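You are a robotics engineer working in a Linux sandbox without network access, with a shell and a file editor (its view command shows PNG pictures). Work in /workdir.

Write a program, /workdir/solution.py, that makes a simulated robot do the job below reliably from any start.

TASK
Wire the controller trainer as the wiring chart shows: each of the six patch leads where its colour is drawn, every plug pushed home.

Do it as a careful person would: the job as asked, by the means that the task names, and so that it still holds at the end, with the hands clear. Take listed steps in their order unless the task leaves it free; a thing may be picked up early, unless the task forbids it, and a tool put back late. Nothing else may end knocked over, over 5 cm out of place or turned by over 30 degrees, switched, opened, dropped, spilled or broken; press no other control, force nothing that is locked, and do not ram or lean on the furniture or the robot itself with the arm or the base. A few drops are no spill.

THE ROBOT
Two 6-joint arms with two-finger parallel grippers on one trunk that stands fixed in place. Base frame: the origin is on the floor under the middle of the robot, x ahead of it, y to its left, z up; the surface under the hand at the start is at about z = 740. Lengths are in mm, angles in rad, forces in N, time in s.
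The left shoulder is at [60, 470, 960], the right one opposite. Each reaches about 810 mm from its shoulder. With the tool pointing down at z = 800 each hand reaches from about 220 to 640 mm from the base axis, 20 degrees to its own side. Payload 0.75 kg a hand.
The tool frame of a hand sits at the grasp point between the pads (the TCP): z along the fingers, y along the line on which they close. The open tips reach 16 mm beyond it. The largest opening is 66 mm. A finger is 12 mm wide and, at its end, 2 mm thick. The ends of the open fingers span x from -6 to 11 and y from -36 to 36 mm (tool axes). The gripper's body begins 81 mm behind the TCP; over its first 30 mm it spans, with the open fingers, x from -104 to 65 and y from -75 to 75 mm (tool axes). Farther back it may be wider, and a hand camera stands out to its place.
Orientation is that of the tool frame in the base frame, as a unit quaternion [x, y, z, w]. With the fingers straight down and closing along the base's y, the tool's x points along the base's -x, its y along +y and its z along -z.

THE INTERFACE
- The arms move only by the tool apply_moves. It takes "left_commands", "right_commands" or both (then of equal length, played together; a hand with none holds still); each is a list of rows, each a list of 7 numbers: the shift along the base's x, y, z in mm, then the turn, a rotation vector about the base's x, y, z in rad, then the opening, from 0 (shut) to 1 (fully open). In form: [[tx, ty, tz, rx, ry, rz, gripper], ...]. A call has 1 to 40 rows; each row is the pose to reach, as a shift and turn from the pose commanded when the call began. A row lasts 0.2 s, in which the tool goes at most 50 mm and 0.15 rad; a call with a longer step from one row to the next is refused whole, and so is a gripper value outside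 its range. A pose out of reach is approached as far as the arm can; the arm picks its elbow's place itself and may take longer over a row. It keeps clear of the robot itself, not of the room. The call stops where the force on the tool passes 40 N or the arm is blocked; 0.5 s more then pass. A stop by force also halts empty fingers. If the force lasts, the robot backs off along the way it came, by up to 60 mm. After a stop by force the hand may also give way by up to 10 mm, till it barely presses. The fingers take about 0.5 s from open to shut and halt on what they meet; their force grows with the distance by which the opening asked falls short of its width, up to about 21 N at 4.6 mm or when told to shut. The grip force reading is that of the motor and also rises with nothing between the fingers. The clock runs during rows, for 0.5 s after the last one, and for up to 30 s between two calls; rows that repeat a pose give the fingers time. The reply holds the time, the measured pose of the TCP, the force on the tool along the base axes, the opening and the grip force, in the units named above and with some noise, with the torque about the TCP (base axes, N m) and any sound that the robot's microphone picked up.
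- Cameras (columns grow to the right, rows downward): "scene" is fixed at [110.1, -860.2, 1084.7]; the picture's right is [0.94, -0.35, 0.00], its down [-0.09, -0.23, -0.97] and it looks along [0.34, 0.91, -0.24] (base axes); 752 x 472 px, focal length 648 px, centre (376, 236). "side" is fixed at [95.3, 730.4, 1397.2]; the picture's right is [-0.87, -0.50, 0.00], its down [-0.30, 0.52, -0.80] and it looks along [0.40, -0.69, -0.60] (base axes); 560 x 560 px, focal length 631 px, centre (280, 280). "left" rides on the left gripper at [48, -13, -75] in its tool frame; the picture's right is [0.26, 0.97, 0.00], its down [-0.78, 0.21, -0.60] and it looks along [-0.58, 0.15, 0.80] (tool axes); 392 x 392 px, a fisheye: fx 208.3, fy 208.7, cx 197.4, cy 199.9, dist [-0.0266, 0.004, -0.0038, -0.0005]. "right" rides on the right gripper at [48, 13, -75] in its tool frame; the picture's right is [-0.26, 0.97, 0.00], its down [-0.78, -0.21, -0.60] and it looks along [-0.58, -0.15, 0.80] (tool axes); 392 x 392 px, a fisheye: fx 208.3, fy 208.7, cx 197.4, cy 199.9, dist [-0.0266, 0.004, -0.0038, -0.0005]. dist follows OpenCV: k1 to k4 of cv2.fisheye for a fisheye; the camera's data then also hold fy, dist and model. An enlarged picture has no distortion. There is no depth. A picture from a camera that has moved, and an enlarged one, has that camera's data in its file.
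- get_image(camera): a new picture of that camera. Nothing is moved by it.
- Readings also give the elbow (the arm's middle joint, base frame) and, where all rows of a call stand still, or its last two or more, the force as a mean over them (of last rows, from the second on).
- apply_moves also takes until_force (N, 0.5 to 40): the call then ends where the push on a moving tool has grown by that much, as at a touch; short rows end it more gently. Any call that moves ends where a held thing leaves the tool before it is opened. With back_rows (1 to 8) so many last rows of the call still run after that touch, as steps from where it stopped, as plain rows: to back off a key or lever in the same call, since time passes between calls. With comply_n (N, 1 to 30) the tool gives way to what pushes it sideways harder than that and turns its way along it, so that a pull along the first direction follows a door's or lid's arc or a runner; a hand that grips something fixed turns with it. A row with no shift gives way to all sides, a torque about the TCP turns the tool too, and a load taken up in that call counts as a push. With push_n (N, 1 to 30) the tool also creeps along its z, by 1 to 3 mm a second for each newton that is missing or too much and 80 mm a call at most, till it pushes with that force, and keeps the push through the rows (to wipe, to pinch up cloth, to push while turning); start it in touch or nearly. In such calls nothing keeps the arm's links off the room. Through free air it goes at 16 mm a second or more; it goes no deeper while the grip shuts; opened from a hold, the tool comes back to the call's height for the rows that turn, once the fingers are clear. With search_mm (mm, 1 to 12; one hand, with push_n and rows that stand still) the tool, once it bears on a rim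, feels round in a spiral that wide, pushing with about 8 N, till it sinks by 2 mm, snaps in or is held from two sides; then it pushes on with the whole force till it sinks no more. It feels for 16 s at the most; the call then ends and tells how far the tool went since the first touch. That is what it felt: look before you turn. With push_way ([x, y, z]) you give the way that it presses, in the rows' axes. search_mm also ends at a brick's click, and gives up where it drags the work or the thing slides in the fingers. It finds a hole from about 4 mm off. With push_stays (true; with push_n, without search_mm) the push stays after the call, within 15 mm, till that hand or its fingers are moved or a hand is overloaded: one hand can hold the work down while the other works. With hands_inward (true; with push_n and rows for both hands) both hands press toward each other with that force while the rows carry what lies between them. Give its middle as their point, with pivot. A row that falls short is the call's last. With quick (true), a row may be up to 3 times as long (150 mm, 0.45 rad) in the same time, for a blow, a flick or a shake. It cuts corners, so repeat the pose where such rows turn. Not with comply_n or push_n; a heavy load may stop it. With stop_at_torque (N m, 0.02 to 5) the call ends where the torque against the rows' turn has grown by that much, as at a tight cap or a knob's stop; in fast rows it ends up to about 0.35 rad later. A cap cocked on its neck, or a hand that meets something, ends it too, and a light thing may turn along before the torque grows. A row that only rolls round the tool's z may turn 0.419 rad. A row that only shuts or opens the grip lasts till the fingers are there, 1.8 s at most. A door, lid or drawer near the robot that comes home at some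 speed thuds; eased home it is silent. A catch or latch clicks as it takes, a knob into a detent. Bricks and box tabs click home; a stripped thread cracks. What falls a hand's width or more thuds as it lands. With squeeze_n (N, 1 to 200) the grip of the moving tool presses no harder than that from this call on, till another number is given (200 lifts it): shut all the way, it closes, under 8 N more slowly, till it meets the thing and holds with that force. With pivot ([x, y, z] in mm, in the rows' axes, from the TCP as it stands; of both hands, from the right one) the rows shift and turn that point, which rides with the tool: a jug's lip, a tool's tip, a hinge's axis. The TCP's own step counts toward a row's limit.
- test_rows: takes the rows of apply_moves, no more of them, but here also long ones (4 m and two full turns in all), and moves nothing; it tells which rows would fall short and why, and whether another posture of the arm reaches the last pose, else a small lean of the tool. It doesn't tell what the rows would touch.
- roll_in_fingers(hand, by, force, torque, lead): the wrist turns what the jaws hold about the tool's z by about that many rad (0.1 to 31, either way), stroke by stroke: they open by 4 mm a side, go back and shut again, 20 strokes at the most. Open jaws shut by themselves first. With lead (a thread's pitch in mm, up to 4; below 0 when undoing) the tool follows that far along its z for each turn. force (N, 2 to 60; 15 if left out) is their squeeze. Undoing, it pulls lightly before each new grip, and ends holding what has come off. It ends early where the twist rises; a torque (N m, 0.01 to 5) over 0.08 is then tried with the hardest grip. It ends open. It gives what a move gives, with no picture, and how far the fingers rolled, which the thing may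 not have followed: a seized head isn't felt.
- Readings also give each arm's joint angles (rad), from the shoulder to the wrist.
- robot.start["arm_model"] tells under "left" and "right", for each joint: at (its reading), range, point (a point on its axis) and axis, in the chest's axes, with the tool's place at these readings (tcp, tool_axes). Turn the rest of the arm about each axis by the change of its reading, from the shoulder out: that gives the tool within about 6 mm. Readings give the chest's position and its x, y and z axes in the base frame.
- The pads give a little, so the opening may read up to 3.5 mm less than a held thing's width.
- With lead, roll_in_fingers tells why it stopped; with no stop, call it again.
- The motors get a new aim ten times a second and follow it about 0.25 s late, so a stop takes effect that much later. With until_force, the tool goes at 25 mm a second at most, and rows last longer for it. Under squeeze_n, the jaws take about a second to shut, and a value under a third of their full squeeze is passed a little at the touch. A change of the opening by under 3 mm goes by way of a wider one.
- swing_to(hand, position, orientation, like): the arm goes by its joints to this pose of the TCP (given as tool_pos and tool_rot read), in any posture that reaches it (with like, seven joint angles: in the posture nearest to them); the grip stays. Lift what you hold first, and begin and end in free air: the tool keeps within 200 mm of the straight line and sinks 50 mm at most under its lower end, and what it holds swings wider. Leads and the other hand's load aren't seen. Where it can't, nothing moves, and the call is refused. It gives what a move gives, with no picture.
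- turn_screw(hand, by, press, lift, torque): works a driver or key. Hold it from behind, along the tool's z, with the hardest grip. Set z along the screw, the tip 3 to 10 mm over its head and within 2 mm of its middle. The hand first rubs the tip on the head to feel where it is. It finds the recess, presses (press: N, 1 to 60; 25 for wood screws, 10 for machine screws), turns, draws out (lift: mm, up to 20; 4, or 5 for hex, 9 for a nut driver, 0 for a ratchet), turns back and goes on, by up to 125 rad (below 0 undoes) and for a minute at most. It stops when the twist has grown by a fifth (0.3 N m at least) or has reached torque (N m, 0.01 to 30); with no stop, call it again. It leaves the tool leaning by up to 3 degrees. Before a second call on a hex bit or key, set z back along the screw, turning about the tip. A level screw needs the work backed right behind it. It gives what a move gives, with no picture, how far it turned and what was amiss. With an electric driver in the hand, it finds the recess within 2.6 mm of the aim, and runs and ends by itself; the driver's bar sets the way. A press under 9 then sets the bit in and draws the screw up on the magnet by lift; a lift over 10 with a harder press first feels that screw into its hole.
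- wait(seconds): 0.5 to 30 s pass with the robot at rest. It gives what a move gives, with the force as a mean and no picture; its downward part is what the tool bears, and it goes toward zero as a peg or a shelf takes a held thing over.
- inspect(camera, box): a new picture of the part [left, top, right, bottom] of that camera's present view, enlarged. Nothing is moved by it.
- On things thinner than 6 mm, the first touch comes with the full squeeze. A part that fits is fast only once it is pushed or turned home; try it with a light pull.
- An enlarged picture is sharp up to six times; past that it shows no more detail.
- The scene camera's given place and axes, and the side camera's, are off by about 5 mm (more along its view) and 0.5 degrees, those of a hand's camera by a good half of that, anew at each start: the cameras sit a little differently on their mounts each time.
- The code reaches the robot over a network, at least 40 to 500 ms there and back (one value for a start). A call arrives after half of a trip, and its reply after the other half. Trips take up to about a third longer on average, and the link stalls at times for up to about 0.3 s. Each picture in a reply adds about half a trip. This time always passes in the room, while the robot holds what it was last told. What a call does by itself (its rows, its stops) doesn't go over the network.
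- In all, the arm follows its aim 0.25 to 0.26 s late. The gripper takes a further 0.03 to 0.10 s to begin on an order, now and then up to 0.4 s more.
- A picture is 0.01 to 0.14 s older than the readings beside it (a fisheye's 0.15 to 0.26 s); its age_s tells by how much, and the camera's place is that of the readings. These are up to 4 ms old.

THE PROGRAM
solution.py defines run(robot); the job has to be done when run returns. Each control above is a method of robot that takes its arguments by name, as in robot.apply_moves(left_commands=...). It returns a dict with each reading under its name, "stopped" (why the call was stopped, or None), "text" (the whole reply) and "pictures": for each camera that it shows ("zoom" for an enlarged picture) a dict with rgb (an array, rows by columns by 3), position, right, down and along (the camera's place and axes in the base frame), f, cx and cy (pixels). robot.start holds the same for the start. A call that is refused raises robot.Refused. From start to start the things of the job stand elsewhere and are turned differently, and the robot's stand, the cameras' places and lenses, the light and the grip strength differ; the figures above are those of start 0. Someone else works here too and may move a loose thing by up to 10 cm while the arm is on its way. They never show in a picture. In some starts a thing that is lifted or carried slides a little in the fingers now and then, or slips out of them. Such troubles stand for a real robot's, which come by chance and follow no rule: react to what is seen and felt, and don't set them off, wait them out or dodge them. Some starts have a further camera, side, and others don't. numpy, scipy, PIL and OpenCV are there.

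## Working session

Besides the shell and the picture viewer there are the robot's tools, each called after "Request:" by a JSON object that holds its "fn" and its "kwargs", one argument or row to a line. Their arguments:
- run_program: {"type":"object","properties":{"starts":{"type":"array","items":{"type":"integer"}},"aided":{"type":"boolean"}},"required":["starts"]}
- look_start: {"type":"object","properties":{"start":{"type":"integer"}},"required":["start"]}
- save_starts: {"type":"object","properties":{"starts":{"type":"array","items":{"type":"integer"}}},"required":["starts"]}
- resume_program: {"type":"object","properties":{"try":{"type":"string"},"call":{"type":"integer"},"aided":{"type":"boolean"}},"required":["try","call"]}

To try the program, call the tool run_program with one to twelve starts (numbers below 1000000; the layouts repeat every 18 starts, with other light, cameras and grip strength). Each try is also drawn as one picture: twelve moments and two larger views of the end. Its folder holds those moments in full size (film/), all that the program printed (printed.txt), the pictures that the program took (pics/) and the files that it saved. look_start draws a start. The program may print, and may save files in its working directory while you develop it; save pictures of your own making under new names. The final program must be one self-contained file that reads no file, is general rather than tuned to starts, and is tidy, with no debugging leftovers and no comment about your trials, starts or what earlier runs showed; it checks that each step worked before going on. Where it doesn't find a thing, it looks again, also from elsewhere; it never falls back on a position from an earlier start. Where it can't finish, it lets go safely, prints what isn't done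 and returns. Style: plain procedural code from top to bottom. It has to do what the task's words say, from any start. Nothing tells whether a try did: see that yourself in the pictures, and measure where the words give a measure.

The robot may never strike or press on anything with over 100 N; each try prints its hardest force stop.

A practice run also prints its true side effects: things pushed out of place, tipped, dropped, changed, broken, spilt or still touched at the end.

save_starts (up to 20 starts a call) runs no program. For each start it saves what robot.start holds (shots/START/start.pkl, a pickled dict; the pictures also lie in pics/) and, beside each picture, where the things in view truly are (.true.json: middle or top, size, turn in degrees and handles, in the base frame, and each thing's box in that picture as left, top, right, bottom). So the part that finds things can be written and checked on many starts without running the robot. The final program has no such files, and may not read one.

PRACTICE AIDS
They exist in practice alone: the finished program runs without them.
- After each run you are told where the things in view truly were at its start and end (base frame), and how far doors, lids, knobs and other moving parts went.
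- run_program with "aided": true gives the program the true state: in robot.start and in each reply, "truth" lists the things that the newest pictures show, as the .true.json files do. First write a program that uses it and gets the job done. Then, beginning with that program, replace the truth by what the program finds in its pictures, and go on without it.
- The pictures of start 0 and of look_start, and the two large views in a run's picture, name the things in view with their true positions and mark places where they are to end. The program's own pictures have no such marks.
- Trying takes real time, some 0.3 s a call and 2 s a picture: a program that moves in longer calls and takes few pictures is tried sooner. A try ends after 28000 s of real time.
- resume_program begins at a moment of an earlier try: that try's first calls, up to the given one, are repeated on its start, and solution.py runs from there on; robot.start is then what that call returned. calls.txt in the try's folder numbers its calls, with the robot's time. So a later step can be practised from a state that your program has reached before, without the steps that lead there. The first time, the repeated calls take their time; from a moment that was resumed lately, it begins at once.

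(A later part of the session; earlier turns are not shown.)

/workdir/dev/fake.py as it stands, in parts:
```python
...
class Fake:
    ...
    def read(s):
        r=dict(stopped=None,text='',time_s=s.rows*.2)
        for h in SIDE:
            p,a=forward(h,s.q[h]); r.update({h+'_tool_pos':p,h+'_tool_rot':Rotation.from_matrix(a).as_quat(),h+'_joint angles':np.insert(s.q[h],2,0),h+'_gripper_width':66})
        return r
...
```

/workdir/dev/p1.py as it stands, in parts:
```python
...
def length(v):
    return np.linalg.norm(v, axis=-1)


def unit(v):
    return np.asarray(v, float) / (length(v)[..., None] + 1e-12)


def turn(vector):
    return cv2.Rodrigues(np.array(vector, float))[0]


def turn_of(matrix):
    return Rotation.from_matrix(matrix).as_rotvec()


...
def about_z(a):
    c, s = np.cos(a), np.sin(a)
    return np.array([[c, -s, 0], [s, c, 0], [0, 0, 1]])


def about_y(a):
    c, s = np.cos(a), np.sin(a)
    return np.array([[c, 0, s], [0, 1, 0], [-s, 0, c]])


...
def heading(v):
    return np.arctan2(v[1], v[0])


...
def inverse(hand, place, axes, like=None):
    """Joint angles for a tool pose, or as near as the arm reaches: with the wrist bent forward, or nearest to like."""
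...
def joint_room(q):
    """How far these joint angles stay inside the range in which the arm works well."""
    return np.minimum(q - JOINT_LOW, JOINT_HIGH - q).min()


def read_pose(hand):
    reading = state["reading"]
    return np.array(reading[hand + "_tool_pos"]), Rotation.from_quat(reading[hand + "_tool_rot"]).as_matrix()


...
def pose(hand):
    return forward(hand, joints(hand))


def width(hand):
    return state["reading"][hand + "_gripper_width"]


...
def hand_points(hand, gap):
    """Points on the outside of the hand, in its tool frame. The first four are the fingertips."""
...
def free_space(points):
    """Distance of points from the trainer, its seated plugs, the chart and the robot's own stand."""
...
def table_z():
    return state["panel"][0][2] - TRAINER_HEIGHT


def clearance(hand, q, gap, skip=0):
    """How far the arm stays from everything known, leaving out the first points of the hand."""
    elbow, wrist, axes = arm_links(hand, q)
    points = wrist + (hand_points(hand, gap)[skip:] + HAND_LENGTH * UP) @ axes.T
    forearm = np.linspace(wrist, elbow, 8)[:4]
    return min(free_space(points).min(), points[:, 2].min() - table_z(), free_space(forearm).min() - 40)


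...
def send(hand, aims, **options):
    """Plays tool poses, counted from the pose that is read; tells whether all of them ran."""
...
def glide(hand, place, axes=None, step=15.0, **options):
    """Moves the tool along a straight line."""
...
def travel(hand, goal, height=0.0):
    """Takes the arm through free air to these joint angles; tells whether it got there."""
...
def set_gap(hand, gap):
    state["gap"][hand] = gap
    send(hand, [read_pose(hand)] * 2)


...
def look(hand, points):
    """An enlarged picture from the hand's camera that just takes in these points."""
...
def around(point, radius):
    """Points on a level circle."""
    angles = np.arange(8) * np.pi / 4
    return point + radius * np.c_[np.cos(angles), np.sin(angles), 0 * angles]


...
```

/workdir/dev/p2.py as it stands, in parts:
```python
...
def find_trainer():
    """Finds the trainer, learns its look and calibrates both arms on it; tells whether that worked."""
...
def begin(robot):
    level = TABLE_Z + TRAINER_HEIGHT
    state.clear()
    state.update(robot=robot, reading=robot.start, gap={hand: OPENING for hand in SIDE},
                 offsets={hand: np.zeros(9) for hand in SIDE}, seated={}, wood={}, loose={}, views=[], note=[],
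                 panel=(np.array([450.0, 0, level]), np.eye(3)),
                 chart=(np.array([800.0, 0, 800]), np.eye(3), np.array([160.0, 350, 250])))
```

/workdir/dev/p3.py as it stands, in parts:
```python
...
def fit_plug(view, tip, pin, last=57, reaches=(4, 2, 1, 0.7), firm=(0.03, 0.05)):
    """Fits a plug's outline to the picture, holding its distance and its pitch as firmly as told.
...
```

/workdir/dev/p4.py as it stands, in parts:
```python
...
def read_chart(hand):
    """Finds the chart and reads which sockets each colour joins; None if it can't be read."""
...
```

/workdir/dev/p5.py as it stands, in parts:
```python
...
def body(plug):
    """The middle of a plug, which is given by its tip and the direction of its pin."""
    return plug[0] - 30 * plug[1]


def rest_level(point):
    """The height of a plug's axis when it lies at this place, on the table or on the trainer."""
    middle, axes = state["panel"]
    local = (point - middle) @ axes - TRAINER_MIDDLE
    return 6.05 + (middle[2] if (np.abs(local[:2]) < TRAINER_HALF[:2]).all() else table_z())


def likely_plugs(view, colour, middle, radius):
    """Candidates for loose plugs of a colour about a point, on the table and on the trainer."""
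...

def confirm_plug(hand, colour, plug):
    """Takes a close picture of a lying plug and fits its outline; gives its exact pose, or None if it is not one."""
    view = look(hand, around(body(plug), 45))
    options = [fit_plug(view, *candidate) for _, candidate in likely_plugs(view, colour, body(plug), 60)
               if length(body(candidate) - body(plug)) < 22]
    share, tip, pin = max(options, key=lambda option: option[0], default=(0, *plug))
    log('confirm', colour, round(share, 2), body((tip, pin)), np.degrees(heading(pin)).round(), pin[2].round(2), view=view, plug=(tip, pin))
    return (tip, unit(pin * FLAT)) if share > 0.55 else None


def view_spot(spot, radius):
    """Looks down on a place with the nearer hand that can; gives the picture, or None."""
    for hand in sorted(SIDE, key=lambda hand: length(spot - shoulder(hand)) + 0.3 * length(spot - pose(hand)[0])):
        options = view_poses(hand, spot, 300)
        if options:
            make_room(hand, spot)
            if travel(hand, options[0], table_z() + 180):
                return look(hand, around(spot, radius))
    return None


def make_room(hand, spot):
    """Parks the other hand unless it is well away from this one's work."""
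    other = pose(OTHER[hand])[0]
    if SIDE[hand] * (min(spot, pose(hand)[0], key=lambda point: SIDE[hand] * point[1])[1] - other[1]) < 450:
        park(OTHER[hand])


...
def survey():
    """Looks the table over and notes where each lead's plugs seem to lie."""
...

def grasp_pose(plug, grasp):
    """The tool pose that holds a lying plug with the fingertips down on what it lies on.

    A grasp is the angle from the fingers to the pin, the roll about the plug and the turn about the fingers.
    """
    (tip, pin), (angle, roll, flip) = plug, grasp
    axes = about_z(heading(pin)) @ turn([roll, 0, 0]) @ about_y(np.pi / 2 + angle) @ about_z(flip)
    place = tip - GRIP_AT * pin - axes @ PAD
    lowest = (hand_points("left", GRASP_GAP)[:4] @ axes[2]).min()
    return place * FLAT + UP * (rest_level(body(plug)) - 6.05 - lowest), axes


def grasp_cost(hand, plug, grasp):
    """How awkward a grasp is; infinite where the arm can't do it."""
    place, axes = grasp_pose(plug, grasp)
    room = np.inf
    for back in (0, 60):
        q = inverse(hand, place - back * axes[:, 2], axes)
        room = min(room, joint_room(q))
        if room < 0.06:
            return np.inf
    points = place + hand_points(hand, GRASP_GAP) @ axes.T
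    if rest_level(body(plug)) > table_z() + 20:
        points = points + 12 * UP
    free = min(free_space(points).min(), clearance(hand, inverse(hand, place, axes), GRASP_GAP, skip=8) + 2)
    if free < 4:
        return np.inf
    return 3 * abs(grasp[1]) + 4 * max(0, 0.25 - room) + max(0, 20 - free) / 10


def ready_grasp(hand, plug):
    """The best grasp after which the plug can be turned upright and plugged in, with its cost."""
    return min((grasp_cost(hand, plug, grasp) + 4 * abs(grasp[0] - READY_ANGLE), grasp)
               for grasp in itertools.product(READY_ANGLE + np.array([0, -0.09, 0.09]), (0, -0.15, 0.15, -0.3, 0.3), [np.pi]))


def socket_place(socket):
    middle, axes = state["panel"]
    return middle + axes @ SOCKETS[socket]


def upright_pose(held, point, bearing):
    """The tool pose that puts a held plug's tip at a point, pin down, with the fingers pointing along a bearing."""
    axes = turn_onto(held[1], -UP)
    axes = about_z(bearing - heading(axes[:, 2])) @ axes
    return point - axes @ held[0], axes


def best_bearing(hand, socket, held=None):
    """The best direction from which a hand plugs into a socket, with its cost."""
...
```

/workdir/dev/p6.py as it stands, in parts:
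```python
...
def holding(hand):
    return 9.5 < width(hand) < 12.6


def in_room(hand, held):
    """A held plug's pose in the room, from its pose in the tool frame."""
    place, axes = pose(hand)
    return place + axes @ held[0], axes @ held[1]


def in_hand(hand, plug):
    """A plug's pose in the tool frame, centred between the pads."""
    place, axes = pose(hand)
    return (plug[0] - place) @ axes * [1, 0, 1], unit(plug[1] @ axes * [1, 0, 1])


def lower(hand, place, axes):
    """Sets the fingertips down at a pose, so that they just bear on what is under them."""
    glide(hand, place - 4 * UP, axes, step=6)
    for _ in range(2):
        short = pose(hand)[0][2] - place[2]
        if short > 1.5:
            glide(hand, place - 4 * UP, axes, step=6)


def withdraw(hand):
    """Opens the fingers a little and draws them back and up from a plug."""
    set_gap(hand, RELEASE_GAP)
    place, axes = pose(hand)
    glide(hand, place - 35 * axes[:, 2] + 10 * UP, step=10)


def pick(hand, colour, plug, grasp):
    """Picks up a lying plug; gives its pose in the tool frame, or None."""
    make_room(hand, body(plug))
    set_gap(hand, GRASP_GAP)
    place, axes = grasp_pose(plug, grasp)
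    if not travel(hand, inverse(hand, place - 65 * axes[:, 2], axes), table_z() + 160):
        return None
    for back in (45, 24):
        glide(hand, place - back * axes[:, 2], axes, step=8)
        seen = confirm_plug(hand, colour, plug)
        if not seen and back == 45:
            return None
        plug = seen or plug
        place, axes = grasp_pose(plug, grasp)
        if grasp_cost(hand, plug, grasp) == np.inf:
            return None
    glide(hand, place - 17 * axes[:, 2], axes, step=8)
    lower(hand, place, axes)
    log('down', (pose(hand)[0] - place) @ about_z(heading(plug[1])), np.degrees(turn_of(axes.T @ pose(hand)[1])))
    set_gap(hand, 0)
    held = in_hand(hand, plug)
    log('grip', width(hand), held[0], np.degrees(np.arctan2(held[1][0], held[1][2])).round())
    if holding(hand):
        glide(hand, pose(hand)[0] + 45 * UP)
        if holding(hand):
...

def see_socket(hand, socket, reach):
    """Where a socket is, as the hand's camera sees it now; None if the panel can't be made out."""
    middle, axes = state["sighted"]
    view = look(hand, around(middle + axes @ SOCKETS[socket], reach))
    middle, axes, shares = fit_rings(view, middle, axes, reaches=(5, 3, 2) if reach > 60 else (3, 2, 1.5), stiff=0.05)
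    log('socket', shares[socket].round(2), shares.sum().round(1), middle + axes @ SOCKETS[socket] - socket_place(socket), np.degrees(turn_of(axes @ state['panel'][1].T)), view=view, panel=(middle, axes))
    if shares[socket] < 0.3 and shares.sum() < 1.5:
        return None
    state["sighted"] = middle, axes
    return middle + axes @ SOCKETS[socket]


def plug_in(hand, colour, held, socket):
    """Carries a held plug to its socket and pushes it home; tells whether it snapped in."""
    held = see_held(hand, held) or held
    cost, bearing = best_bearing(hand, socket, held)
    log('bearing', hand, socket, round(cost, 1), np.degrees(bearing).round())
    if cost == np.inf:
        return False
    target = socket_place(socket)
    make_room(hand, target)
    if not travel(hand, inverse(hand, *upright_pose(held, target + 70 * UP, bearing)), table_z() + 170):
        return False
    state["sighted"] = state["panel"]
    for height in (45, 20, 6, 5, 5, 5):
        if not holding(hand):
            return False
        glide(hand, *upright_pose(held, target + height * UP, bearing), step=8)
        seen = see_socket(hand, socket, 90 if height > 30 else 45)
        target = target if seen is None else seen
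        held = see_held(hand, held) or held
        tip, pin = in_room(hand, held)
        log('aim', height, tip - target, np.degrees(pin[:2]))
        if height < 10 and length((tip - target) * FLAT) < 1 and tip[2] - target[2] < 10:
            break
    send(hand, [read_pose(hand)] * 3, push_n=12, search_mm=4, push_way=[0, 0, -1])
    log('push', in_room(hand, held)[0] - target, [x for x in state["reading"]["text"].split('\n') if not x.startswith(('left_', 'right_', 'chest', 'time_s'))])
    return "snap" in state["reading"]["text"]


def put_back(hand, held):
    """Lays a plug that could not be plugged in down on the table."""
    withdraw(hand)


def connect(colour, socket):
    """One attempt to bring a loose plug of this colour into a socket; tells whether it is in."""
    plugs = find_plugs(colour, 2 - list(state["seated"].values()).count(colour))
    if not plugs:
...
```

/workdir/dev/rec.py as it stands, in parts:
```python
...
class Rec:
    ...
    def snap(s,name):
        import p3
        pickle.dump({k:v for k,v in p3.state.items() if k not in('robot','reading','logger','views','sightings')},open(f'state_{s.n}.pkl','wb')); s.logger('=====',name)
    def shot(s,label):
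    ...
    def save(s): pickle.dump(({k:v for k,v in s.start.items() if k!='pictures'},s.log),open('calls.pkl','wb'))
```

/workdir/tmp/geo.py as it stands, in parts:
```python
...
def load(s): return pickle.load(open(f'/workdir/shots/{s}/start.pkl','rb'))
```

```bash
cd /workdir/dev; python - <<'EOF'
s=open('p5.py').read()
a=s.index('def confirm_plug'); b=s.index('def view_spot')
s=s[:a]+'''def at_rest(plug, eye):
    """Slides a plug along the line of sight till it bears on what is under it, unless it clearly hangs in the air."""
    tip, pin = plug
    lowest = min(tip[2] - s * pin[2] - radius * length(pin * FLAT) for s, radius in PLUG)
    gap, sight = lowest - rest_level(body(plug)) + 6.05, body(plug) - eye
    return (tip - sight * gap / sight[2] if gap < 0.04 * length(sight) else tip), pin


def confirm_plug(hand, colour, plug):
    """Takes a close picture of a lying plug and fits its outline; gives its exact pose, or None if it is not one."""
    view = look(hand, around(body(plug), 45))
    spotted = [other for _, other in likely_plugs(view, colour, body(plug), 60) if length(body(other) - body(plug)) < 25]
    options = [(0, *plug)]
    for other in spotted[:2]:
        for pitch in (0, 0.25, 0.5):
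            pin = turn(np.cross(UP, other[1]) * pitch) @ other[1]
            share, tip, pin = fit_plug(view, *at_rest((body(other) + 30 * pin + 30 * pitch * UP, pin), body(other) + 9000 * UP),
                                       firm=(0.002 * length(body(other) - view["place"]), 0.1))
            options.append((share - 0.1 * pitch, tip, pin))
    share, *plug = max(options, key=lambda option: option[0])
    rested = at_rest(plug, view["place"])
    log('confirm', colour, round(share, 2), body(rested), np.degrees(heading(plug[1])).round(), 'pitch', np.degrees(-np.arcsin(plug[1][2])).round(), 'slid', (rested[0]-plug[0])[2].round(1), view=view, plug=plug)
    return rested if share > 0.55 else None


'''+s[b:]
a=s.index('def grasp_pose'); b=s.index('def ready_grasp')
s=s[:a]+'''def grasp_pose(plug, grasp):
    """The tool pose that holds a lying plug; the fingertips go down to what it lies on, unless it stands well up.

    A grasp is the angle from the fingers to the pin, the roll about the plug and the turn about the fingers.
    """
    (tip, pin), (angle, roll, flip) = plug, grasp
    axes = about_z(heading(pin)) @ about_y(-np.arcsin(pin[2])) @ turn([roll, 0, 0]) @ about_y(np.pi / 2 + angle) @ about_z(flip)
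    place = tip - GRIP_AT * pin - axes @ PAD
    return place * FLAT + UP * max(floor_height(plug, axes), place[2] - 5), axes


def floor_height(plug, axes):
    """The tool's height when the open fingertips touch what a plug lies on."""
    return rest_level(body(plug)) - 6.05 - (hand_points("left", GRASP_GAP)[:4] @ axes[2]).min()


def way_out(hand, place, axes):
    """The direction in which the open hand comes to a grasp and leaves it, or None: along the fingers if there is room."""
    points = place + hand_points(hand, GRASP_GAP)[8:] @ axes.T
    needed = min(free_space(points).min(), 25) - 1
    for way in (-axes[:, 2], unit(UP - axes[:, 2]), UP):
        if (way[2] > 0.5 and joint_room(inverse(hand, place + 60 * way, axes)) > 0.05
                and min(free_space(points + back * way).min() for back in (20, 40, 65)) > needed):
            return way
    return None


def grasp_cost(hand, plug, grasp):
    """How awkward a grasp is; infinite where the arm can't do it."""
    place, axes = grasp_pose(plug, grasp)
    q = inverse(hand, place, axes)
    if joint_room(q) < 0.06:
        return np.inf
    free = clearance(hand, q, GRASP_GAP, skip=8)
    if rest_level(body(plug)) < table_z() + 20:
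        free = min(free, free_space(place + hand_points(hand, GRASP_GAP)[:8] @ axes.T).min())
    if free < 4 or way_out(hand, place, axes) is None:
        return np.inf
    return 3 * abs(grasp[1]) + 4 * max(0, 0.25 - joint_room(q)) + max(0, 20 - free) / 10


'''+s[b:]
open('p5.py','w').write(s)

s=open('p6.py').read()
a=s.index('def lower'); b=s.index('def see_socket')
s=s[:a]+'''def lower(hand, place, axes):
    """Comes straight down to a pose, so that the fingertips just bear on what may be under them."""
    for _ in range(3):
        glide(hand, place + 7 * UP, axes, step=6)
        if length((pose(hand)[0] - place) * FLAT) < 1.7:
            break
    for _ in range(3):
        glide(hand, place - 2 * UP, axes, step=4)
        if pose(hand)[0][2] - place[2] < 1.5 or state["reading"][hand + "_ft_force"][2] > 4 or state["reading"]["stopped"]:
            break


def withdraw(hand):
    """Opens the fingers a little and draws them away from a plug."""
    set_gap(hand, RELEASE_GAP)
    place, axes = pose(hand)
    way = way_out(hand, place, axes)
    glide(hand, place + 40 * (UP if way is None else way) + 12 * UP, step=10)


def pick(hand, colour, plug, grasp):
    """Picks up a lying plug; gives its pose in the tool frame, or None."""
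    make_room(hand, body(plug))
    set_gap(hand, GRASP_GAP)
    place, axes = grasp_pose(plug, grasp)
    way = way_out(hand, place, axes)
    if not travel(hand, inverse(hand, place + 65 * way, axes), table_z() + 160):
        return None
    for back in (45, 26):
        glide(hand, place + back * way, axes, step=8)
        seen = confirm_plug(hand, colour, plug)
        if not seen and back == 45:
            return None
        plug = seen or plug
        place, axes = grasp_pose(plug, grasp)
        if grasp_cost(hand, plug, grasp) == np.inf:
            return None
    lower(hand, place, axes)
    error = pose(hand)[0] - place
    log('down', error @ about_z(heading(plug[1])), np.degrees(turn_of(axes.T @ pose(hand)[1])), state["reading"][hand + "_ft_force"])
    if length(error) > 7:
        withdraw(hand)
        return None
    set_gap(hand, 0)
    place, axes = pose(hand)
    above = place[2] - floor_height(plug, axes)
    held = in_hand(hand, (plug[0] + UP * (above if above < 2 else 0), plug[1]))
    log('grip', width(hand), held[0], np.degrees(np.arctan2(held[1][0], held[1][2])).round())
    if holding(hand):
        glide(hand, place + 55 * UP)
        if holding(hand):
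            return held
    withdraw(hand)
    return None


def see_held(hand, held, known):
    """Measures how a plug sits in the fingers. A known pose is kept unless the plug has clearly slid."""
    place, axes = pose(hand)
    tip, pin = in_room(hand, held)
    view = look(hand, around(tip - 12 * pin, 24))
    options = [fit_plug(view, tip + along * pin + across * axes[:, 1], pin, last=30, firm=(0.4, 0.3))
               for along, across in ((0, 0), (4, 0), (-4, 0), (0, 2.5), (0, -2.5))]
    kept = fit_plug(view, tip, pin, last=30, reaches=(0.7, 0.7), firm=(2, 2))[0]
    options.append((kept + 0.25 if known else 0.5, tip, pin))
    share, tip, pin = max(options, key=lambda option: option[0])
    log('held', round(kept, 2), round(max(o[0] for o in options[:-1]), 2), (tip - place) @ axes, np.degrees(np.arctan2(pin @ axes[:, 0], pin @ axes[:, 2])).round(1), np.degrees(pin @ axes[:, 1]).round(1), view=view, plug=(tip, pin))
    return (tip - place) @ axes, pin @ axes


def lay_down(hand, held, plug, grasp):
    """Lays a held plug down at a pose; gives the pose in which it was left."""
    make_room(hand, body(plug))
    place, axes = grasp_pose(plug, grasp)
    if travel(hand, inverse(hand, place + 40 * UP, axes), table_z() + 110):
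        glide(hand, place + 4 * UP, axes, step=8)
    laid = in_room(hand, held)
    withdraw(hand)
    return laid[0] * FLAT + UP * rest_level(body(laid)), unit(laid[1] * FLAT)


'''+s[b:]
a=s.index('def plug_in'); b=s.index('def put_back')
s=s[:a]+'''def plug_in(hand, colour, held, socket):
    """Carries a held plug to its socket and pushes it home; tells whether it snapped in."""
    held = see_held(hand, held, False)
    cost, bearing = best_bearing(hand, socket, held)
    log('bearing', hand, socket, round(cost, 1), np.degrees(bearing).round())
    if cost == np.inf:
        return False
    target = socket_place(socket)
    make_room(hand, target)
    if not travel(hand, inverse(hand, *upright_pose(held, target + 70 * UP, bearing)), table_z() + 170):
        return False
    state["sighted"] = state["panel"]
    for height in (45, 22, 8, 5, 4, 4):
        if not holding(hand):
            return False
        glide(hand, *upright_pose(held, target + height * UP, bearing), step=8)
        if height > 6:
            seen = see_socket(hand, socket, 90 if height > 30 else 45)
            target = target if seen is None else seen
        if height > 20:
            held = see_held(hand, held, True)
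        tip, pin = in_room(hand, held)
        log('aim', height, (tip - target) @ about_z(bearing), np.degrees(pin[:2]))
        if height < 10 and length((tip - target) * FLAT) < 0.8 and tip[2] - target[2] < 9:
            break
    see_held(hand, held, True)
    state['robot'].snap('before push')
    send(hand, [read_pose(hand)] * 3, push_n=12, search_mm=4, push_way=[0, 0, -1])
    text = state["reading"]["text"]
    log('push', (in_room(hand, held)[0] - target) @ about_z(bearing), width(hand), state['reading'][hand + '_ft_force'], [x[:70] for x in text.split('\\n') if not x.startswith(('left_', 'right_', 'chest', 'time_s', 'left j', 'right j'))])
    see_held(hand, held, True)
    return "snap" in text


'''+s[b:]
open('p6.py','w').write(s)
EOF
cat > ../solution.py <<'EOF'
import sys, pickle, os, time, glob; sys.path.insert(0,'/workdir/dev')
from p6 import *
from rec import Rec, restore
def run(robot):
    robot=Rec(robot); begin(robot); state['logger']=robot.logger
    if not restore(robot):
        ok=find_trainer(); log('trainer',ok,state['panel'][0],state.get('rms'))
        state['wiring']=read_chart(min(SIDE,key=lambda h:length(pose(h)[0]-state['panel'][0]))); state['note'].clear()
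        survey(); robot.snap('surveyed')
    try:
      for colour in ('yellow','black'):
        for socket in state['wiring'][colour]:
            if socket in state['seated']: continue
            ok=connect(colour,socket); robot.shot(f'{colour}{socket}'); robot.snap(f'{colour} {socket} {ok}')
            if not ok: break
    finally: print(state['seated'],time.process_time()); robot.save()
EOF
cat >> rec.py <<'EOF'
def restore(robot):
    """when resumed: load the state saved at the same robot time in an earlier run of this start"""
    import p3,glob
    t=robot.start['time_s']
    if t<1: return False
    start=os.getcwd().split('_start')[1]; want=open('/workdir/dev/resume.txt').read().split()
    f=[f'/workdir/runs/{w.split(":")[0]}/state_{w.split(":")[1]}.pkl' for w in want if w.split(':')[0].endswith('_start'+start)][0]
    p3.state.update(pickle.load(open(f,'rb'))); robot.n=int(f.split('state_')[1][:-4]); robot.t=t
    return True
EOF
echo "013_start4:57 013_start2:59 013_start0:61" > resume.txt; grep -h surveyed ../runs/013*/log.txt; sed -n 55,59p ../runs/013_start4/calls.txt | cut -c1-150
```

```text
[61 194s] ===== surveyed
[59 205s] ===== surveyed
[57 187s] ===== surveyed
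[61 222s] ===== surveyed
55 182.7 s inspect
56 186.8 s apply_moves
57 187.0 s inspect
58 191.8 s apply_moves
59 192.0 s inspect
```

```bash
cd /workdir; ls; ls dev runs; cat solution.py; cat dev/rec.py; cat dev/resume.txt
```

```text
dev
pics
runs
shots
solution.py
start0
tmp
dev:
__pycache__
aims.py
cal.pkl
cal.py
cal2.py
calls.py
dbg.py
fake.py
fr.py
log.py
p1.py
p2.py
p3.py
p4.py
p5.py
p6.py
rec.py
resume.txt
v1.py
v10.py
v11.py
v2.py
v3.py
v4.py
v5.py
v6.py
v7.py
v8.py
v9.py

runs:
002_start14
003_start14
004_start2
005_start2
006_start2
007_start2
008_start10
008_start12
008_start2
008_start7
009_start14
010_start0
010_start1
010_start14
010_start3
011_start14
012_start0
012_start1
012_start11
012_start12
012_start14
012_start15
012_start2
012_start4
012_start5
012_start7
012_start8
012_start9
013_start0
013_start2
013_start4
013_start7
import sys, pickle, os, time, glob; sys.path.insert(0,'/workdir/dev')
from p6 import *
from rec import Rec, restore
def run(robot):
    robot=Rec(robot); begin(robot); state['logger']=robot.logger
    if not restore(robot):
        ok=find_trainer(); log('trainer',ok,state['panel'][0],state.get('rms'))
        state['wiring']=read_chart(min(SIDE,key=lambda h:length(pose(h)[0]-state['panel'][0]))); state['note'].clear()
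        survey(); robot.snap('surveyed')
    try:
      for colour in ('yellow','black'):
        for socket in state['wiring'][colour]:
            if socket in state['seated']: continue
            ok=connect(colour,socket); robot.shot(f'{colour}{socket}'); robot.snap(f'{colour} {socket} {ok}')
            if not ok: break
    finally: print(state['seated'],time.process_time()); robot.save()
import pickle, numpy as np, cv2, os, time
np.set_printoptions(precision=1,suppress=True,linewidth=250)
class Rec:
    def __init__(s,robot): s.r=robot; s.start=robot.start; s.Refused=robot.Refused; s.log=[]; s.truth=robot.start.get('truth'); s.n=0; s.k=0; s.t=0
    def __getattr__(s,name):
        def f(**kw):
            r=getattr(s.r,name)(**kw); s.n+=1; s.t=r.get('time_s',s.t)
            s.log.append((name,kw,{k:v for k,v in r.items() if k!='pictures'}))
            if r.get('truth'): s.truth=r['truth']
            if r.get('stopped'): s.logger('STOPPED',r['stopped'])
            return r
        return f
    def logger(s,*a,view=None,plug=None,panel=None):
        import p3
        tag=''
        if view is not None:
            s.k+=1; tag=f' #{s.k}'; os.makedirs('dbg',exist_ok=True)
            pickle.dump((view,plug,panel),open(f'dbg/{s.k:03d}.pkl','wb'))
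        for n in p3.state['note']: a=a+('NOTE',n)
        p3.state['note'].clear()
        with open('log.txt','a') as f: print(f'[{s.n} {s.t:.0f}s{tag}]',*a,file=f)
    def snap(s,name):
        import p3
        pickle.dump({k:v for k,v in p3.state.items() if k not in('robot','reading','logger','views','sightings')},open(f'state_{s.n}.pkl','wb')); s.logger('=====',name)
    def shot(s,label):
        import p3
        m=p3.state['panel'][0]; ims=[]
        for cam in ('scene','side'):
            c=s.start['pictures'].get(cam)
            if not c: continue
            d=m+[-20,0,10]-np.array(c['position']); z=d@c['along']; u,v=c['cx']+c['f']*(d@c['right'])/z,c['cy']+c['f']*(d@c['down'])/z; h=c['f']*250/z
            H,W=c['rgb'].shape[:2]; box=[max(0,int(u-h)),max(0,int(v-h*.7)),min(W,int(u+h)),min(H,int(v+h*.7))]
            im=s.inspect(camera=cam,box=box)['pictures']['zoom']['rgb'][...,::-1]; os.makedirs('dbg',exist_ok=True); cv2.imwrite(f'dbg/shot_{s.n:04d}_{cam}_{label}.jpg',im)
    def save(s): pickle.dump(({k:v for k,v in s.start.items() if k!='pictures'},s.log),open('calls.pkl','wb'))
def restore(robot):
    """when resumed: load the state saved at the same robot time in an earlier run of this start"""
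    import p3,glob
    t=robot.start['time_s']
    if t<1: return False
    start=os.getcwd().split('_start')[1]; want=open('/workdir/dev/resume.txt').read().split()
    f=[f'/workdir/runs/{w.split(":")[0]}/state_{w.split(":")[1]}.pkl' for w in want if w.split(':')[0].endswith('_start'+start)][0]
    p3.state.update(pickle.load(open(f,'rb'))); robot.n=int(f.split('state_')[1][:-4]); robot.t=t
    return True
013_start4:57 013_start2:59 013_start0:61
```

```bash
cd /workdir/dev; cat p1.py
```

```text
"""Wires the controller trainer with six patch leads, as its wiring chart shows."""
import itertools

import cv2
import numpy as np
from scipy.optimize import least_squares, linear_sum_assignment
from scipy.spatial.transform import Rotation

UP = np.array([0.0, 0.0, 1.0])
FLAT = np.array([1.0, 1.0, 0.0])
SIDE = {"left": 1, "right": -1}
OTHER = {"left": "right", "right": "left"}
OPENING = 66.0

JOINT_LOW = np.array([-1.9, -1.7, 0.45, -2.95, 0.2, -2.95])
JOINT_HIGH = np.array([1.9, 1.17, 3.0, 2.95, 2.13, 2.95])
FRICTION = np.array([0.002, 0.015, 0.005, 0.002, 0.002, 0.002])  # lag of each joint behind its aim
UPPER_ARM, ELBOW_BEND, FOREARM, HAND_LENGTH = 305.85, 0.196, 300.0, 199.7
FINGER = ((-3, 9, 2.5, 16), (-9, 14, 7, -2), (-14, 18, 12, -18), (-19, 23, 17, -35), (-28, 31, 21, -58),
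          (-22, 22, 21, -75))  # sections: least x, greatest x, thickness, z

TABLE_Z, TRAINER_HEIGHT = 740.0, 50.0
TRAINER_MIDDLE, TRAINER_HALF = np.array([6.5, 0, -25]), np.array([94.5, 134, 25])
RING = 9.0
# Sockets in the panel's frame: the far row from left to right, then the near row.
SOCKETS = np.array([[x, (2.5 - column) * 42, 0] for x in (46.0, -46.0) for column in range(6)])
CHART_SCALE, CHART_LEAN = 1.03, np.radians(60)
CHART_MIDDLE, CHART_HALF = np.array([-14, 0, -10]), np.array([158, 218, 14])  # the sheet, from its drawing

PLUG = np.array([(0, 0.7), (2, 1.6), (13.99, 1.6), (14, 5.2), (15, 6.05), (44, 6.05), (47, 3.8), (57, 2.6)])  # radius by length
WOOD = (0.14, -0.24, 2.4)  # tints of the table
# The leads against the wood: red less green, blue less green, least and greatest lightness.
COLOURS = {"red": (0.75, 0.13, -0.6, 0.3), "blue": (-0.52, 0.72, -0.6, 0.3), "yellow": (0.05, -0.82, -0.5, 0.4),
           "black": (-0.11, 0.15, -2, -0.3), "white": (-0.12, 0.15, 0.08, 2), "green": (-0.78, -0.23, -0.6, 0.3)}
PAD, GRIP_AT = np.array([0.4, 0, 11]), 35  # where the pads grip: in the tool frame, and from the plug's tip
READY_ANGLE = np.radians(51)  # between the fingers and the pin
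GRASP_GAP, RELEASE_GAP = 23.0, 23.0
STEP = 1.5  # mm for each pixel of a top view

state = {}
#DEBUG
def log(*a, **k):
    if state.get('logger'): state['logger'](*a, **k)
#END


# ---------------------------------------------------------------- geometry

def length(v):
    return np.linalg.norm(v, axis=-1)


def unit(v):
    return np.asarray(v, float) / (length(v)[..., None] + 1e-12)


def turn(vector):
    return cv2.Rodrigues(np.array(vector, float))[0]


def turn_of(matrix):
    return Rotation.from_matrix(matrix).as_rotvec()


def turn_onto(a, b):
    """The least turn that takes direction a to direction b."""
    normal = np.cross(a, b)
    return turn(unit(normal) * np.arctan2(length(normal), a @ b))


def about_z(a):
    c, s = np.cos(a), np.sin(a)
    return np.array([[c, -s, 0], [s, c, 0], [0, 0, 1]])


def about_y(a):
    c, s = np.cos(a), np.sin(a)
    return np.array([[c, 0, s], [0, 1, 0], [-s, 0, c]])


def wrap(a):
    return (a + np.pi) % (2 * np.pi) - np.pi


def heading(v):
    return np.arctan2(v[1], v[0])


def box_distance(points, half):
    outside = np.abs(points) - half
    return length(np.maximum(outside, 0)) + np.minimum(outside.max(-1), 0)


# ---------------------------------------------------------------- the arms

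def shoulder(hand):
    return np.array([60.0, 470.0 * SIDE[hand], 960.0])


def arm_links(hand, q):
    """Elbow, wrist and tool axes at these joint angles."""
    s = -SIDE[hand]
    waist = about_z(s * q[0])
    elbow = shoulder(hand) + UPPER_ARM * (waist @ about_y(q[1] + ELBOW_BEND))[:, 2]
    forearm = waist @ about_y(q[1] + q[2])
    axes = forearm @ about_z(s * q[3]) @ about_y(q[4]) @ about_z(s * q[5])
    return elbow, elbow + FOREARM * forearm[:, 2], axes


def forward(hand, q):
    _, wrist, axes = arm_links(hand, q)
    return wrist + HAND_LENGTH * axes[:, 2], axes


def inverse(hand, place, axes, like=None):
    """Joint angles for a tool pose, or as near as the arm reaches: with the wrist bent forward, or nearest to like."""
    s = -SIDE[hand]
    w = place - HAND_LENGTH * axes[:, 2] - shoulder(hand)
    d = np.clip(length(w), 60, UPPER_ARM + FOREARM - 0.1)
    lift = np.arccos((UPPER_ARM ** 2 + d * d - FOREARM ** 2) / (2 * UPPER_ARM * d))
    bend = np.arccos((UPPER_ARM ** 2 + FOREARM ** 2 - d * d) / (2 * UPPER_ARM * FOREARM))
    q = [s * heading(w), np.arctan2(np.hypot(w[0], w[1]), w[2]) - lift - ELBOW_BEND, np.pi - bend + ELBOW_BEND]
    m = (about_z(s * q[0]) @ about_y(q[1] + q[2])).T @ axes
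    wrist = np.array([s * np.arctan2(m[1, 2], m[0, 2]), np.arccos(np.clip(m[2, 2], -1, 1)),
                      s * np.arctan2(m[2, 1], -m[2, 0])])
    if like is not None:
        options = [like[3:] + wrap(w - like[3:]) for w in (wrist, wrist * [1, -1, 1] + [np.pi, 0, np.pi])]
        wrist = min(options, key=lambda w: np.abs(w - like[3:]).sum())
    return np.r_[q, wrist]


def joint_room(q):
    """How far these joint angles stay inside the range in which the arm works well."""
    return np.minimum(q - JOINT_LOW, JOINT_HIGH - q).min()


def read_pose(hand):
    reading = state["reading"]
    return np.array(reading[hand + "_tool_pos"]), Rotation.from_quat(reading[hand + "_tool_rot"]).as_matrix()


def read_joints(hand):
    return inverse(hand, *read_pose(hand), np.delete(state["reading"][hand + "_joint angles"], 2))


def joints(hand):
    """The joint angles as they truly are, by the calibration."""
    return read_joints(hand) + state["offsets"][hand][:6]


def pose(hand):
    return forward(hand, joints(hand))


def width(hand):
    return state["reading"][hand + "_gripper_width"]


# ---------------------------------------------------------------- keeping clear

def hand_points(hand, gap):
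    """Points on the outside of the hand, in its tool frame. The first four are the fingertips."""
    fingers = [(x, side * (gap / 2 + thick), z) for x0, x1, thick, z in FINGER for x in (x0, x1) for side in (1, -1)]
    rail = itertools.product((-23, 20), np.arange(-75, 76, 15), (-77, -110))
    bracket = [(x, y, z) for x, z in ((-103, -93), (-118, -123), (-66, -112), (-40, -105)) for y in (-21, 0, 21)]
    lens = [(x, y - 13 * SIDE[hand], z) for x, z in ((63, -83), (56, -70), (40, -75), (54, -95)) for y in (-13, 0, 13)]
    wrist = itertools.product((-35, 35), (-35, 35), (-140, -200))
    return np.array([*fingers, *rail, *bracket, *lens, *wrist], float)


def free_space(points):
    """Distance of points from the trainer, its seated plugs, the chart and the robot's own stand."""
    middle, axes = state["panel"]
    local = (points - middle) @ axes
    distances = [box_distance(local - TRAINER_MIDDLE, TRAINER_HALF),
                 box_distance(points - [-25, 0, 735], [200, 900, 100])]
    distances += [length((points - shoulder(hand)) * FLAT) - 100 for hand in SIDE]
    distances += [box_distance(local - SOCKETS[socket], [0, 0, 48]) - 6 for socket in state["seated"]]
    middle, axes, half = state["chart"]
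    distances.append(box_distance((points - middle) @ axes, half))
    return np.min(distances, axis=0)


def table_z():
    return state["panel"][0][2] - TRAINER_HEIGHT


def clearance(hand, q, gap, skip=0):
    """How far the arm stays from everything known, leaving out the first points of the hand."""
    elbow, wrist, axes = arm_links(hand, q)
    points = wrist + (hand_points(hand, gap)[skip:] + HAND_LENGTH * UP) @ axes.T
    forearm = np.linspace(wrist, elbow, 8)[:4]
    return min(free_space(points).min(), points[:, 2].min() - table_z(), free_space(forearm).min() - 40)


def plan_path(hand, goal, gap, height=0.0):
    """Joint angles that lead up to a clear height, across and down to the goal; None if there are none."""
    start = joints(hand)
    (p0, a0), (p1, a1) = forward(hand, start), forward(hand, goal)
    untilted = [turn_onto(a[:, 2], -UP) @ a for a in (a0, a1)]
    spin = wrap(heading(untilted[1][:, 0]) - heading(untilted[0][:, 0]))
    room = min(0, joint_room(start), joint_room(goal)) - 0.06
    needed = min(25, clearance(hand, start, gap) - 2, clearance(hand, goal, gap) - 2)
    for rise, dip, lap in itertools.product((0, 50, 110), (0, 0.6, 2.5), (0, -np.sign(spin))):
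        top = max(height, min(p0[2], p1[2])) + rise
        q0, q1 = p0 + UP * max(0, top - p0[2]), p1 + UP * max(0, top - p1[2])
        angle = spin + 2 * np.pi * lap
        steps = int(max(length(q1 - q0) / 30, abs(angle) / 0.12, length(a1[:, 2] - a0[:, 2]) / 0.1)) + 2
        poses = [(p, a0) for p in np.linspace(p0, q0, int((q0[2] - p0[2]) / 25) + 2)[1:]]
        for t in np.linspace(0, 1, steps)[1:]:
            way = unit((1 - t) * a0[:, 2] + t * a1[:, 2] - dip * np.sin(np.pi * t) * UP)
            poses.append((q0 + t * (q1 - q0), turn_onto(-UP, way) @ about_z(t * angle) @ untilted[0]))
        poses += [(p, a1) for p in np.linspace(q1, p1, int((q1[2] - p1[2]) / 25) + 2)[1:]]
        path = [start]
        for place, axes in poses:
            q = inverse(hand, place, axes, path[-1])
            if joint_room(np.r_[q[:2], max(q[2], 1), q[3:]]) < room or clearance(hand, q, gap) < needed:
                break
            if q[2] < JOINT_LOW[2] + room:
                reach = UPPER_ARM + FOREARM - 7
                wrist = place - HAND_LENGTH * axes[:, 2] - shoulder(hand)
                q = inverse(hand, place - unit(wrist) * (length(wrist) - reach), axes, path[-1])
            path.append(q)
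        else:
            if np.abs(path[-1] - goal).max() < 0.3:
                return np.array(path[1:-1] + [goal])
    return None


# ---------------------------------------------------------------- moving

def send(hand, aims, **options):
    """Plays tool poses, counted from the pose that is read; tells whether all of them ran."""
    base = read_pose(hand)
    for first in range(0, len(aims), 40):
        part = aims[first:first + 40]
        rows = [np.r_[place - base[0], turn_of(axes @ base[1].T), state["gap"][hand] / OPENING].tolist()
                for place, axes in part]
        state["reading"] = state["robot"].apply_moves(**{hand + "_commands": rows}, **options)
        if state["reading"]["stopped"]:
            return False
        base = part[-1]
    return True


def follow(hand, path, **options):
    """Runs through joint angles. Each joint is led by its friction, and let off at the end."""
    path = np.vstack([joints(hand), path]) - state["offsets"][hand][:6]
    led = path[1:] + FRICTION * np.clip(np.diff(path, axis=0) / 0.0005, -1, 1)
    corners = [path[0], *led, led[-1], led[-1], led[-1], path[-1]]
    aims = []
    for a, b in zip(corners, corners[1:]):
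        for steps in itertools.count(1):
            poses = [forward(hand, q) for q in np.linspace(a, b, steps + 1)]
            if all(length(p[0] - n[0]) < 45 and length(turn_of(p[1] @ n[1].T)) < 0.145 for p, n in zip(poses, poses[1:])):
                break
        aims += poses[1:]
    return send(hand, aims, **options)


def glide(hand, place, axes=None, step=15.0, **options):
    """Moves the tool along a straight line."""
    p0, a0 = pose(hand)
    swing = np.zeros(3) if axes is None else turn_of(axes @ a0.T)
    path = [joints(hand)]
    for t in np.linspace(0, 1, int(length(place - p0) / step) + 2)[1:]:
        path.append(inverse(hand, p0 + t * (place - p0), turn(t * swing) @ a0, path[-1]))
    return follow(hand, path[1:], **options)


def travel(hand, goal, height=0.0):
    """Takes the arm through free air to these joint angles; tells whether it got there."""
    for _ in range(3):
        path = plan_path(hand, goal, state["gap"][hand], height)
        if path is None:
            place, axes = pose(hand)
            if place[2] < table_z() + 200:
                glide(hand, place * FLAT + UP * (table_z() + 210), step=30)
            path = np.linspace(joints(hand), goal, 30)[1:]
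            path = [inverse(hand, p + UP * max(0, 25 - clearance(hand, q, OPENING)), a, q)
                    for q in path[:-1] for p, a in [forward(hand, q)]] + [goal]
            state['note'].append('joint path')
        follow(hand, path)
        (place, axes), (wanted, wanted_axes) = pose(hand), forward(hand, goal)
        if length(place - wanted) < 30 and length(turn_of(axes @ wanted_axes.T)) < 0.15:
            return True
    return False


def set_gap(hand, gap):
    state["gap"][hand] = gap
    send(hand, [read_pose(hand)] * 2)


def park(hand):
    """Takes a hand out of the way, high up before its own shoulder."""
    goal = inverse(hand, shoulder(hand) + [270, -20 * SIDE[hand], 60], about_y(np.pi))
    if length(pose(hand)[0] - forward(hand, goal)[0]) > 40:
        travel(hand, goal, table_z() + 220)


# ---------------------------------------------------------------- pictures

def mount(hand, shift):
    """Place and axes (as columns: right, down, along) of a hand's camera in its tool frame."""
    swing = about_z(np.radians(-15 * SIDE[hand]))
    return swing @ [50.0, 0, -75] + shift, swing @ about_y(-0.6435) @ about_z(np.pi / 2)


def camera_pose(hand, read, offsets):
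    place, axes = forward(hand, read + offsets[:6])
    eye, camera = mount(hand, offsets[6:])
    return place + axes @ eye, axes @ camera


def look(hand, points):
    """An enlarged picture from the hand's camera that just takes in these points."""
    place, axes = camera_pose(hand, read_joints(hand), state["offsets"][hand])
    lens = state["robot"].start["pictures"][hand]
    d = unit((points - place) @ axes)
    pixels = [lens["cx"], lens["cy"]] + lens["f"] * np.minimum(np.arccos(d[:, 2:]), 0.75) * unit(d[:, :2])
    size = lens["rgb"].shape[0]
    half = np.clip(np.ptp(pixels, axis=0).max() / 2, size / 12, size / 3.6)
    middle = np.clip((pixels.min(0) + pixels.max(0)) / 2, half + size / 9, size - half - size / 9)
    picture = state["robot"].inspect(camera=hand, box=[int(v) for v in np.r_[middle - half, middle + half]])
    picture = picture["pictures"]["zoom"]
    return dict(hand=hand, read=read_joints(hand), gap=width(hand), place=place, axes=axes, rgb=picture["rgb"],
                f=picture["f"], centre=np.array([picture["cx"], picture["cy"]]))


def around(point, radius):
    """Points on a level circle."""
    angles = np.arange(8) * np.pi / 4
    return point + radius * np.c_[np.cos(angles), np.sin(angles), 0 * angles]


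def view_poses(hand, target, distance, slants=(0, 0.25, 0.5, 0.75)):
    """Joint angles from which the hand's camera looks down on a point, the handiest first."""
    eye, camera = mount(hand, 0)
    sight = camera @ unit([0, -0.22, 1])
    away = unit((target - shoulder(hand)) * FLAT)
    now, options = joints(hand), []
    for slant, spin in itertools.product(slants, np.arange(16) * np.pi / 8):
        line = np.sin(slant) * away - np.cos(slant) * UP
        axes = turn(line * spin) @ turn_onto(sight, line)
        q = inverse(hand, target - distance * line - axes @ eye, axes)
        if joint_room(q) > 0.1 and clearance(hand, q, OPENING) > 60:
            options.append((8 * slant + np.abs(q - now) @ [1, 1, 1, 0.5, 0.5, 0.5], q))
    return [q for _, q in sorted(options, key=lambda option: option[0])]


def project(view, points):
    p = (points - view["place"]) @ view["axes"]
    return view["centre"] + view["f"] * p[..., :2] / np.maximum(p[..., 2:], 1e-3)


def rays(view, pixels):
    flat = (pixels - view["centre"]) / view["f"]
    return unit(np.concatenate([flat, np.ones_like(flat[..., :1])], -1) @ view["axes"].T)


def sample(image, pixels):
    """Image values at a two-dimensional array of pixel places."""
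    p = np.clip(pixels - 0.5, -5, 5000).astype(np.float32)
    return cv2.remap(image, p[..., 0], p[..., 1], cv2.INTER_LINEAR)
```

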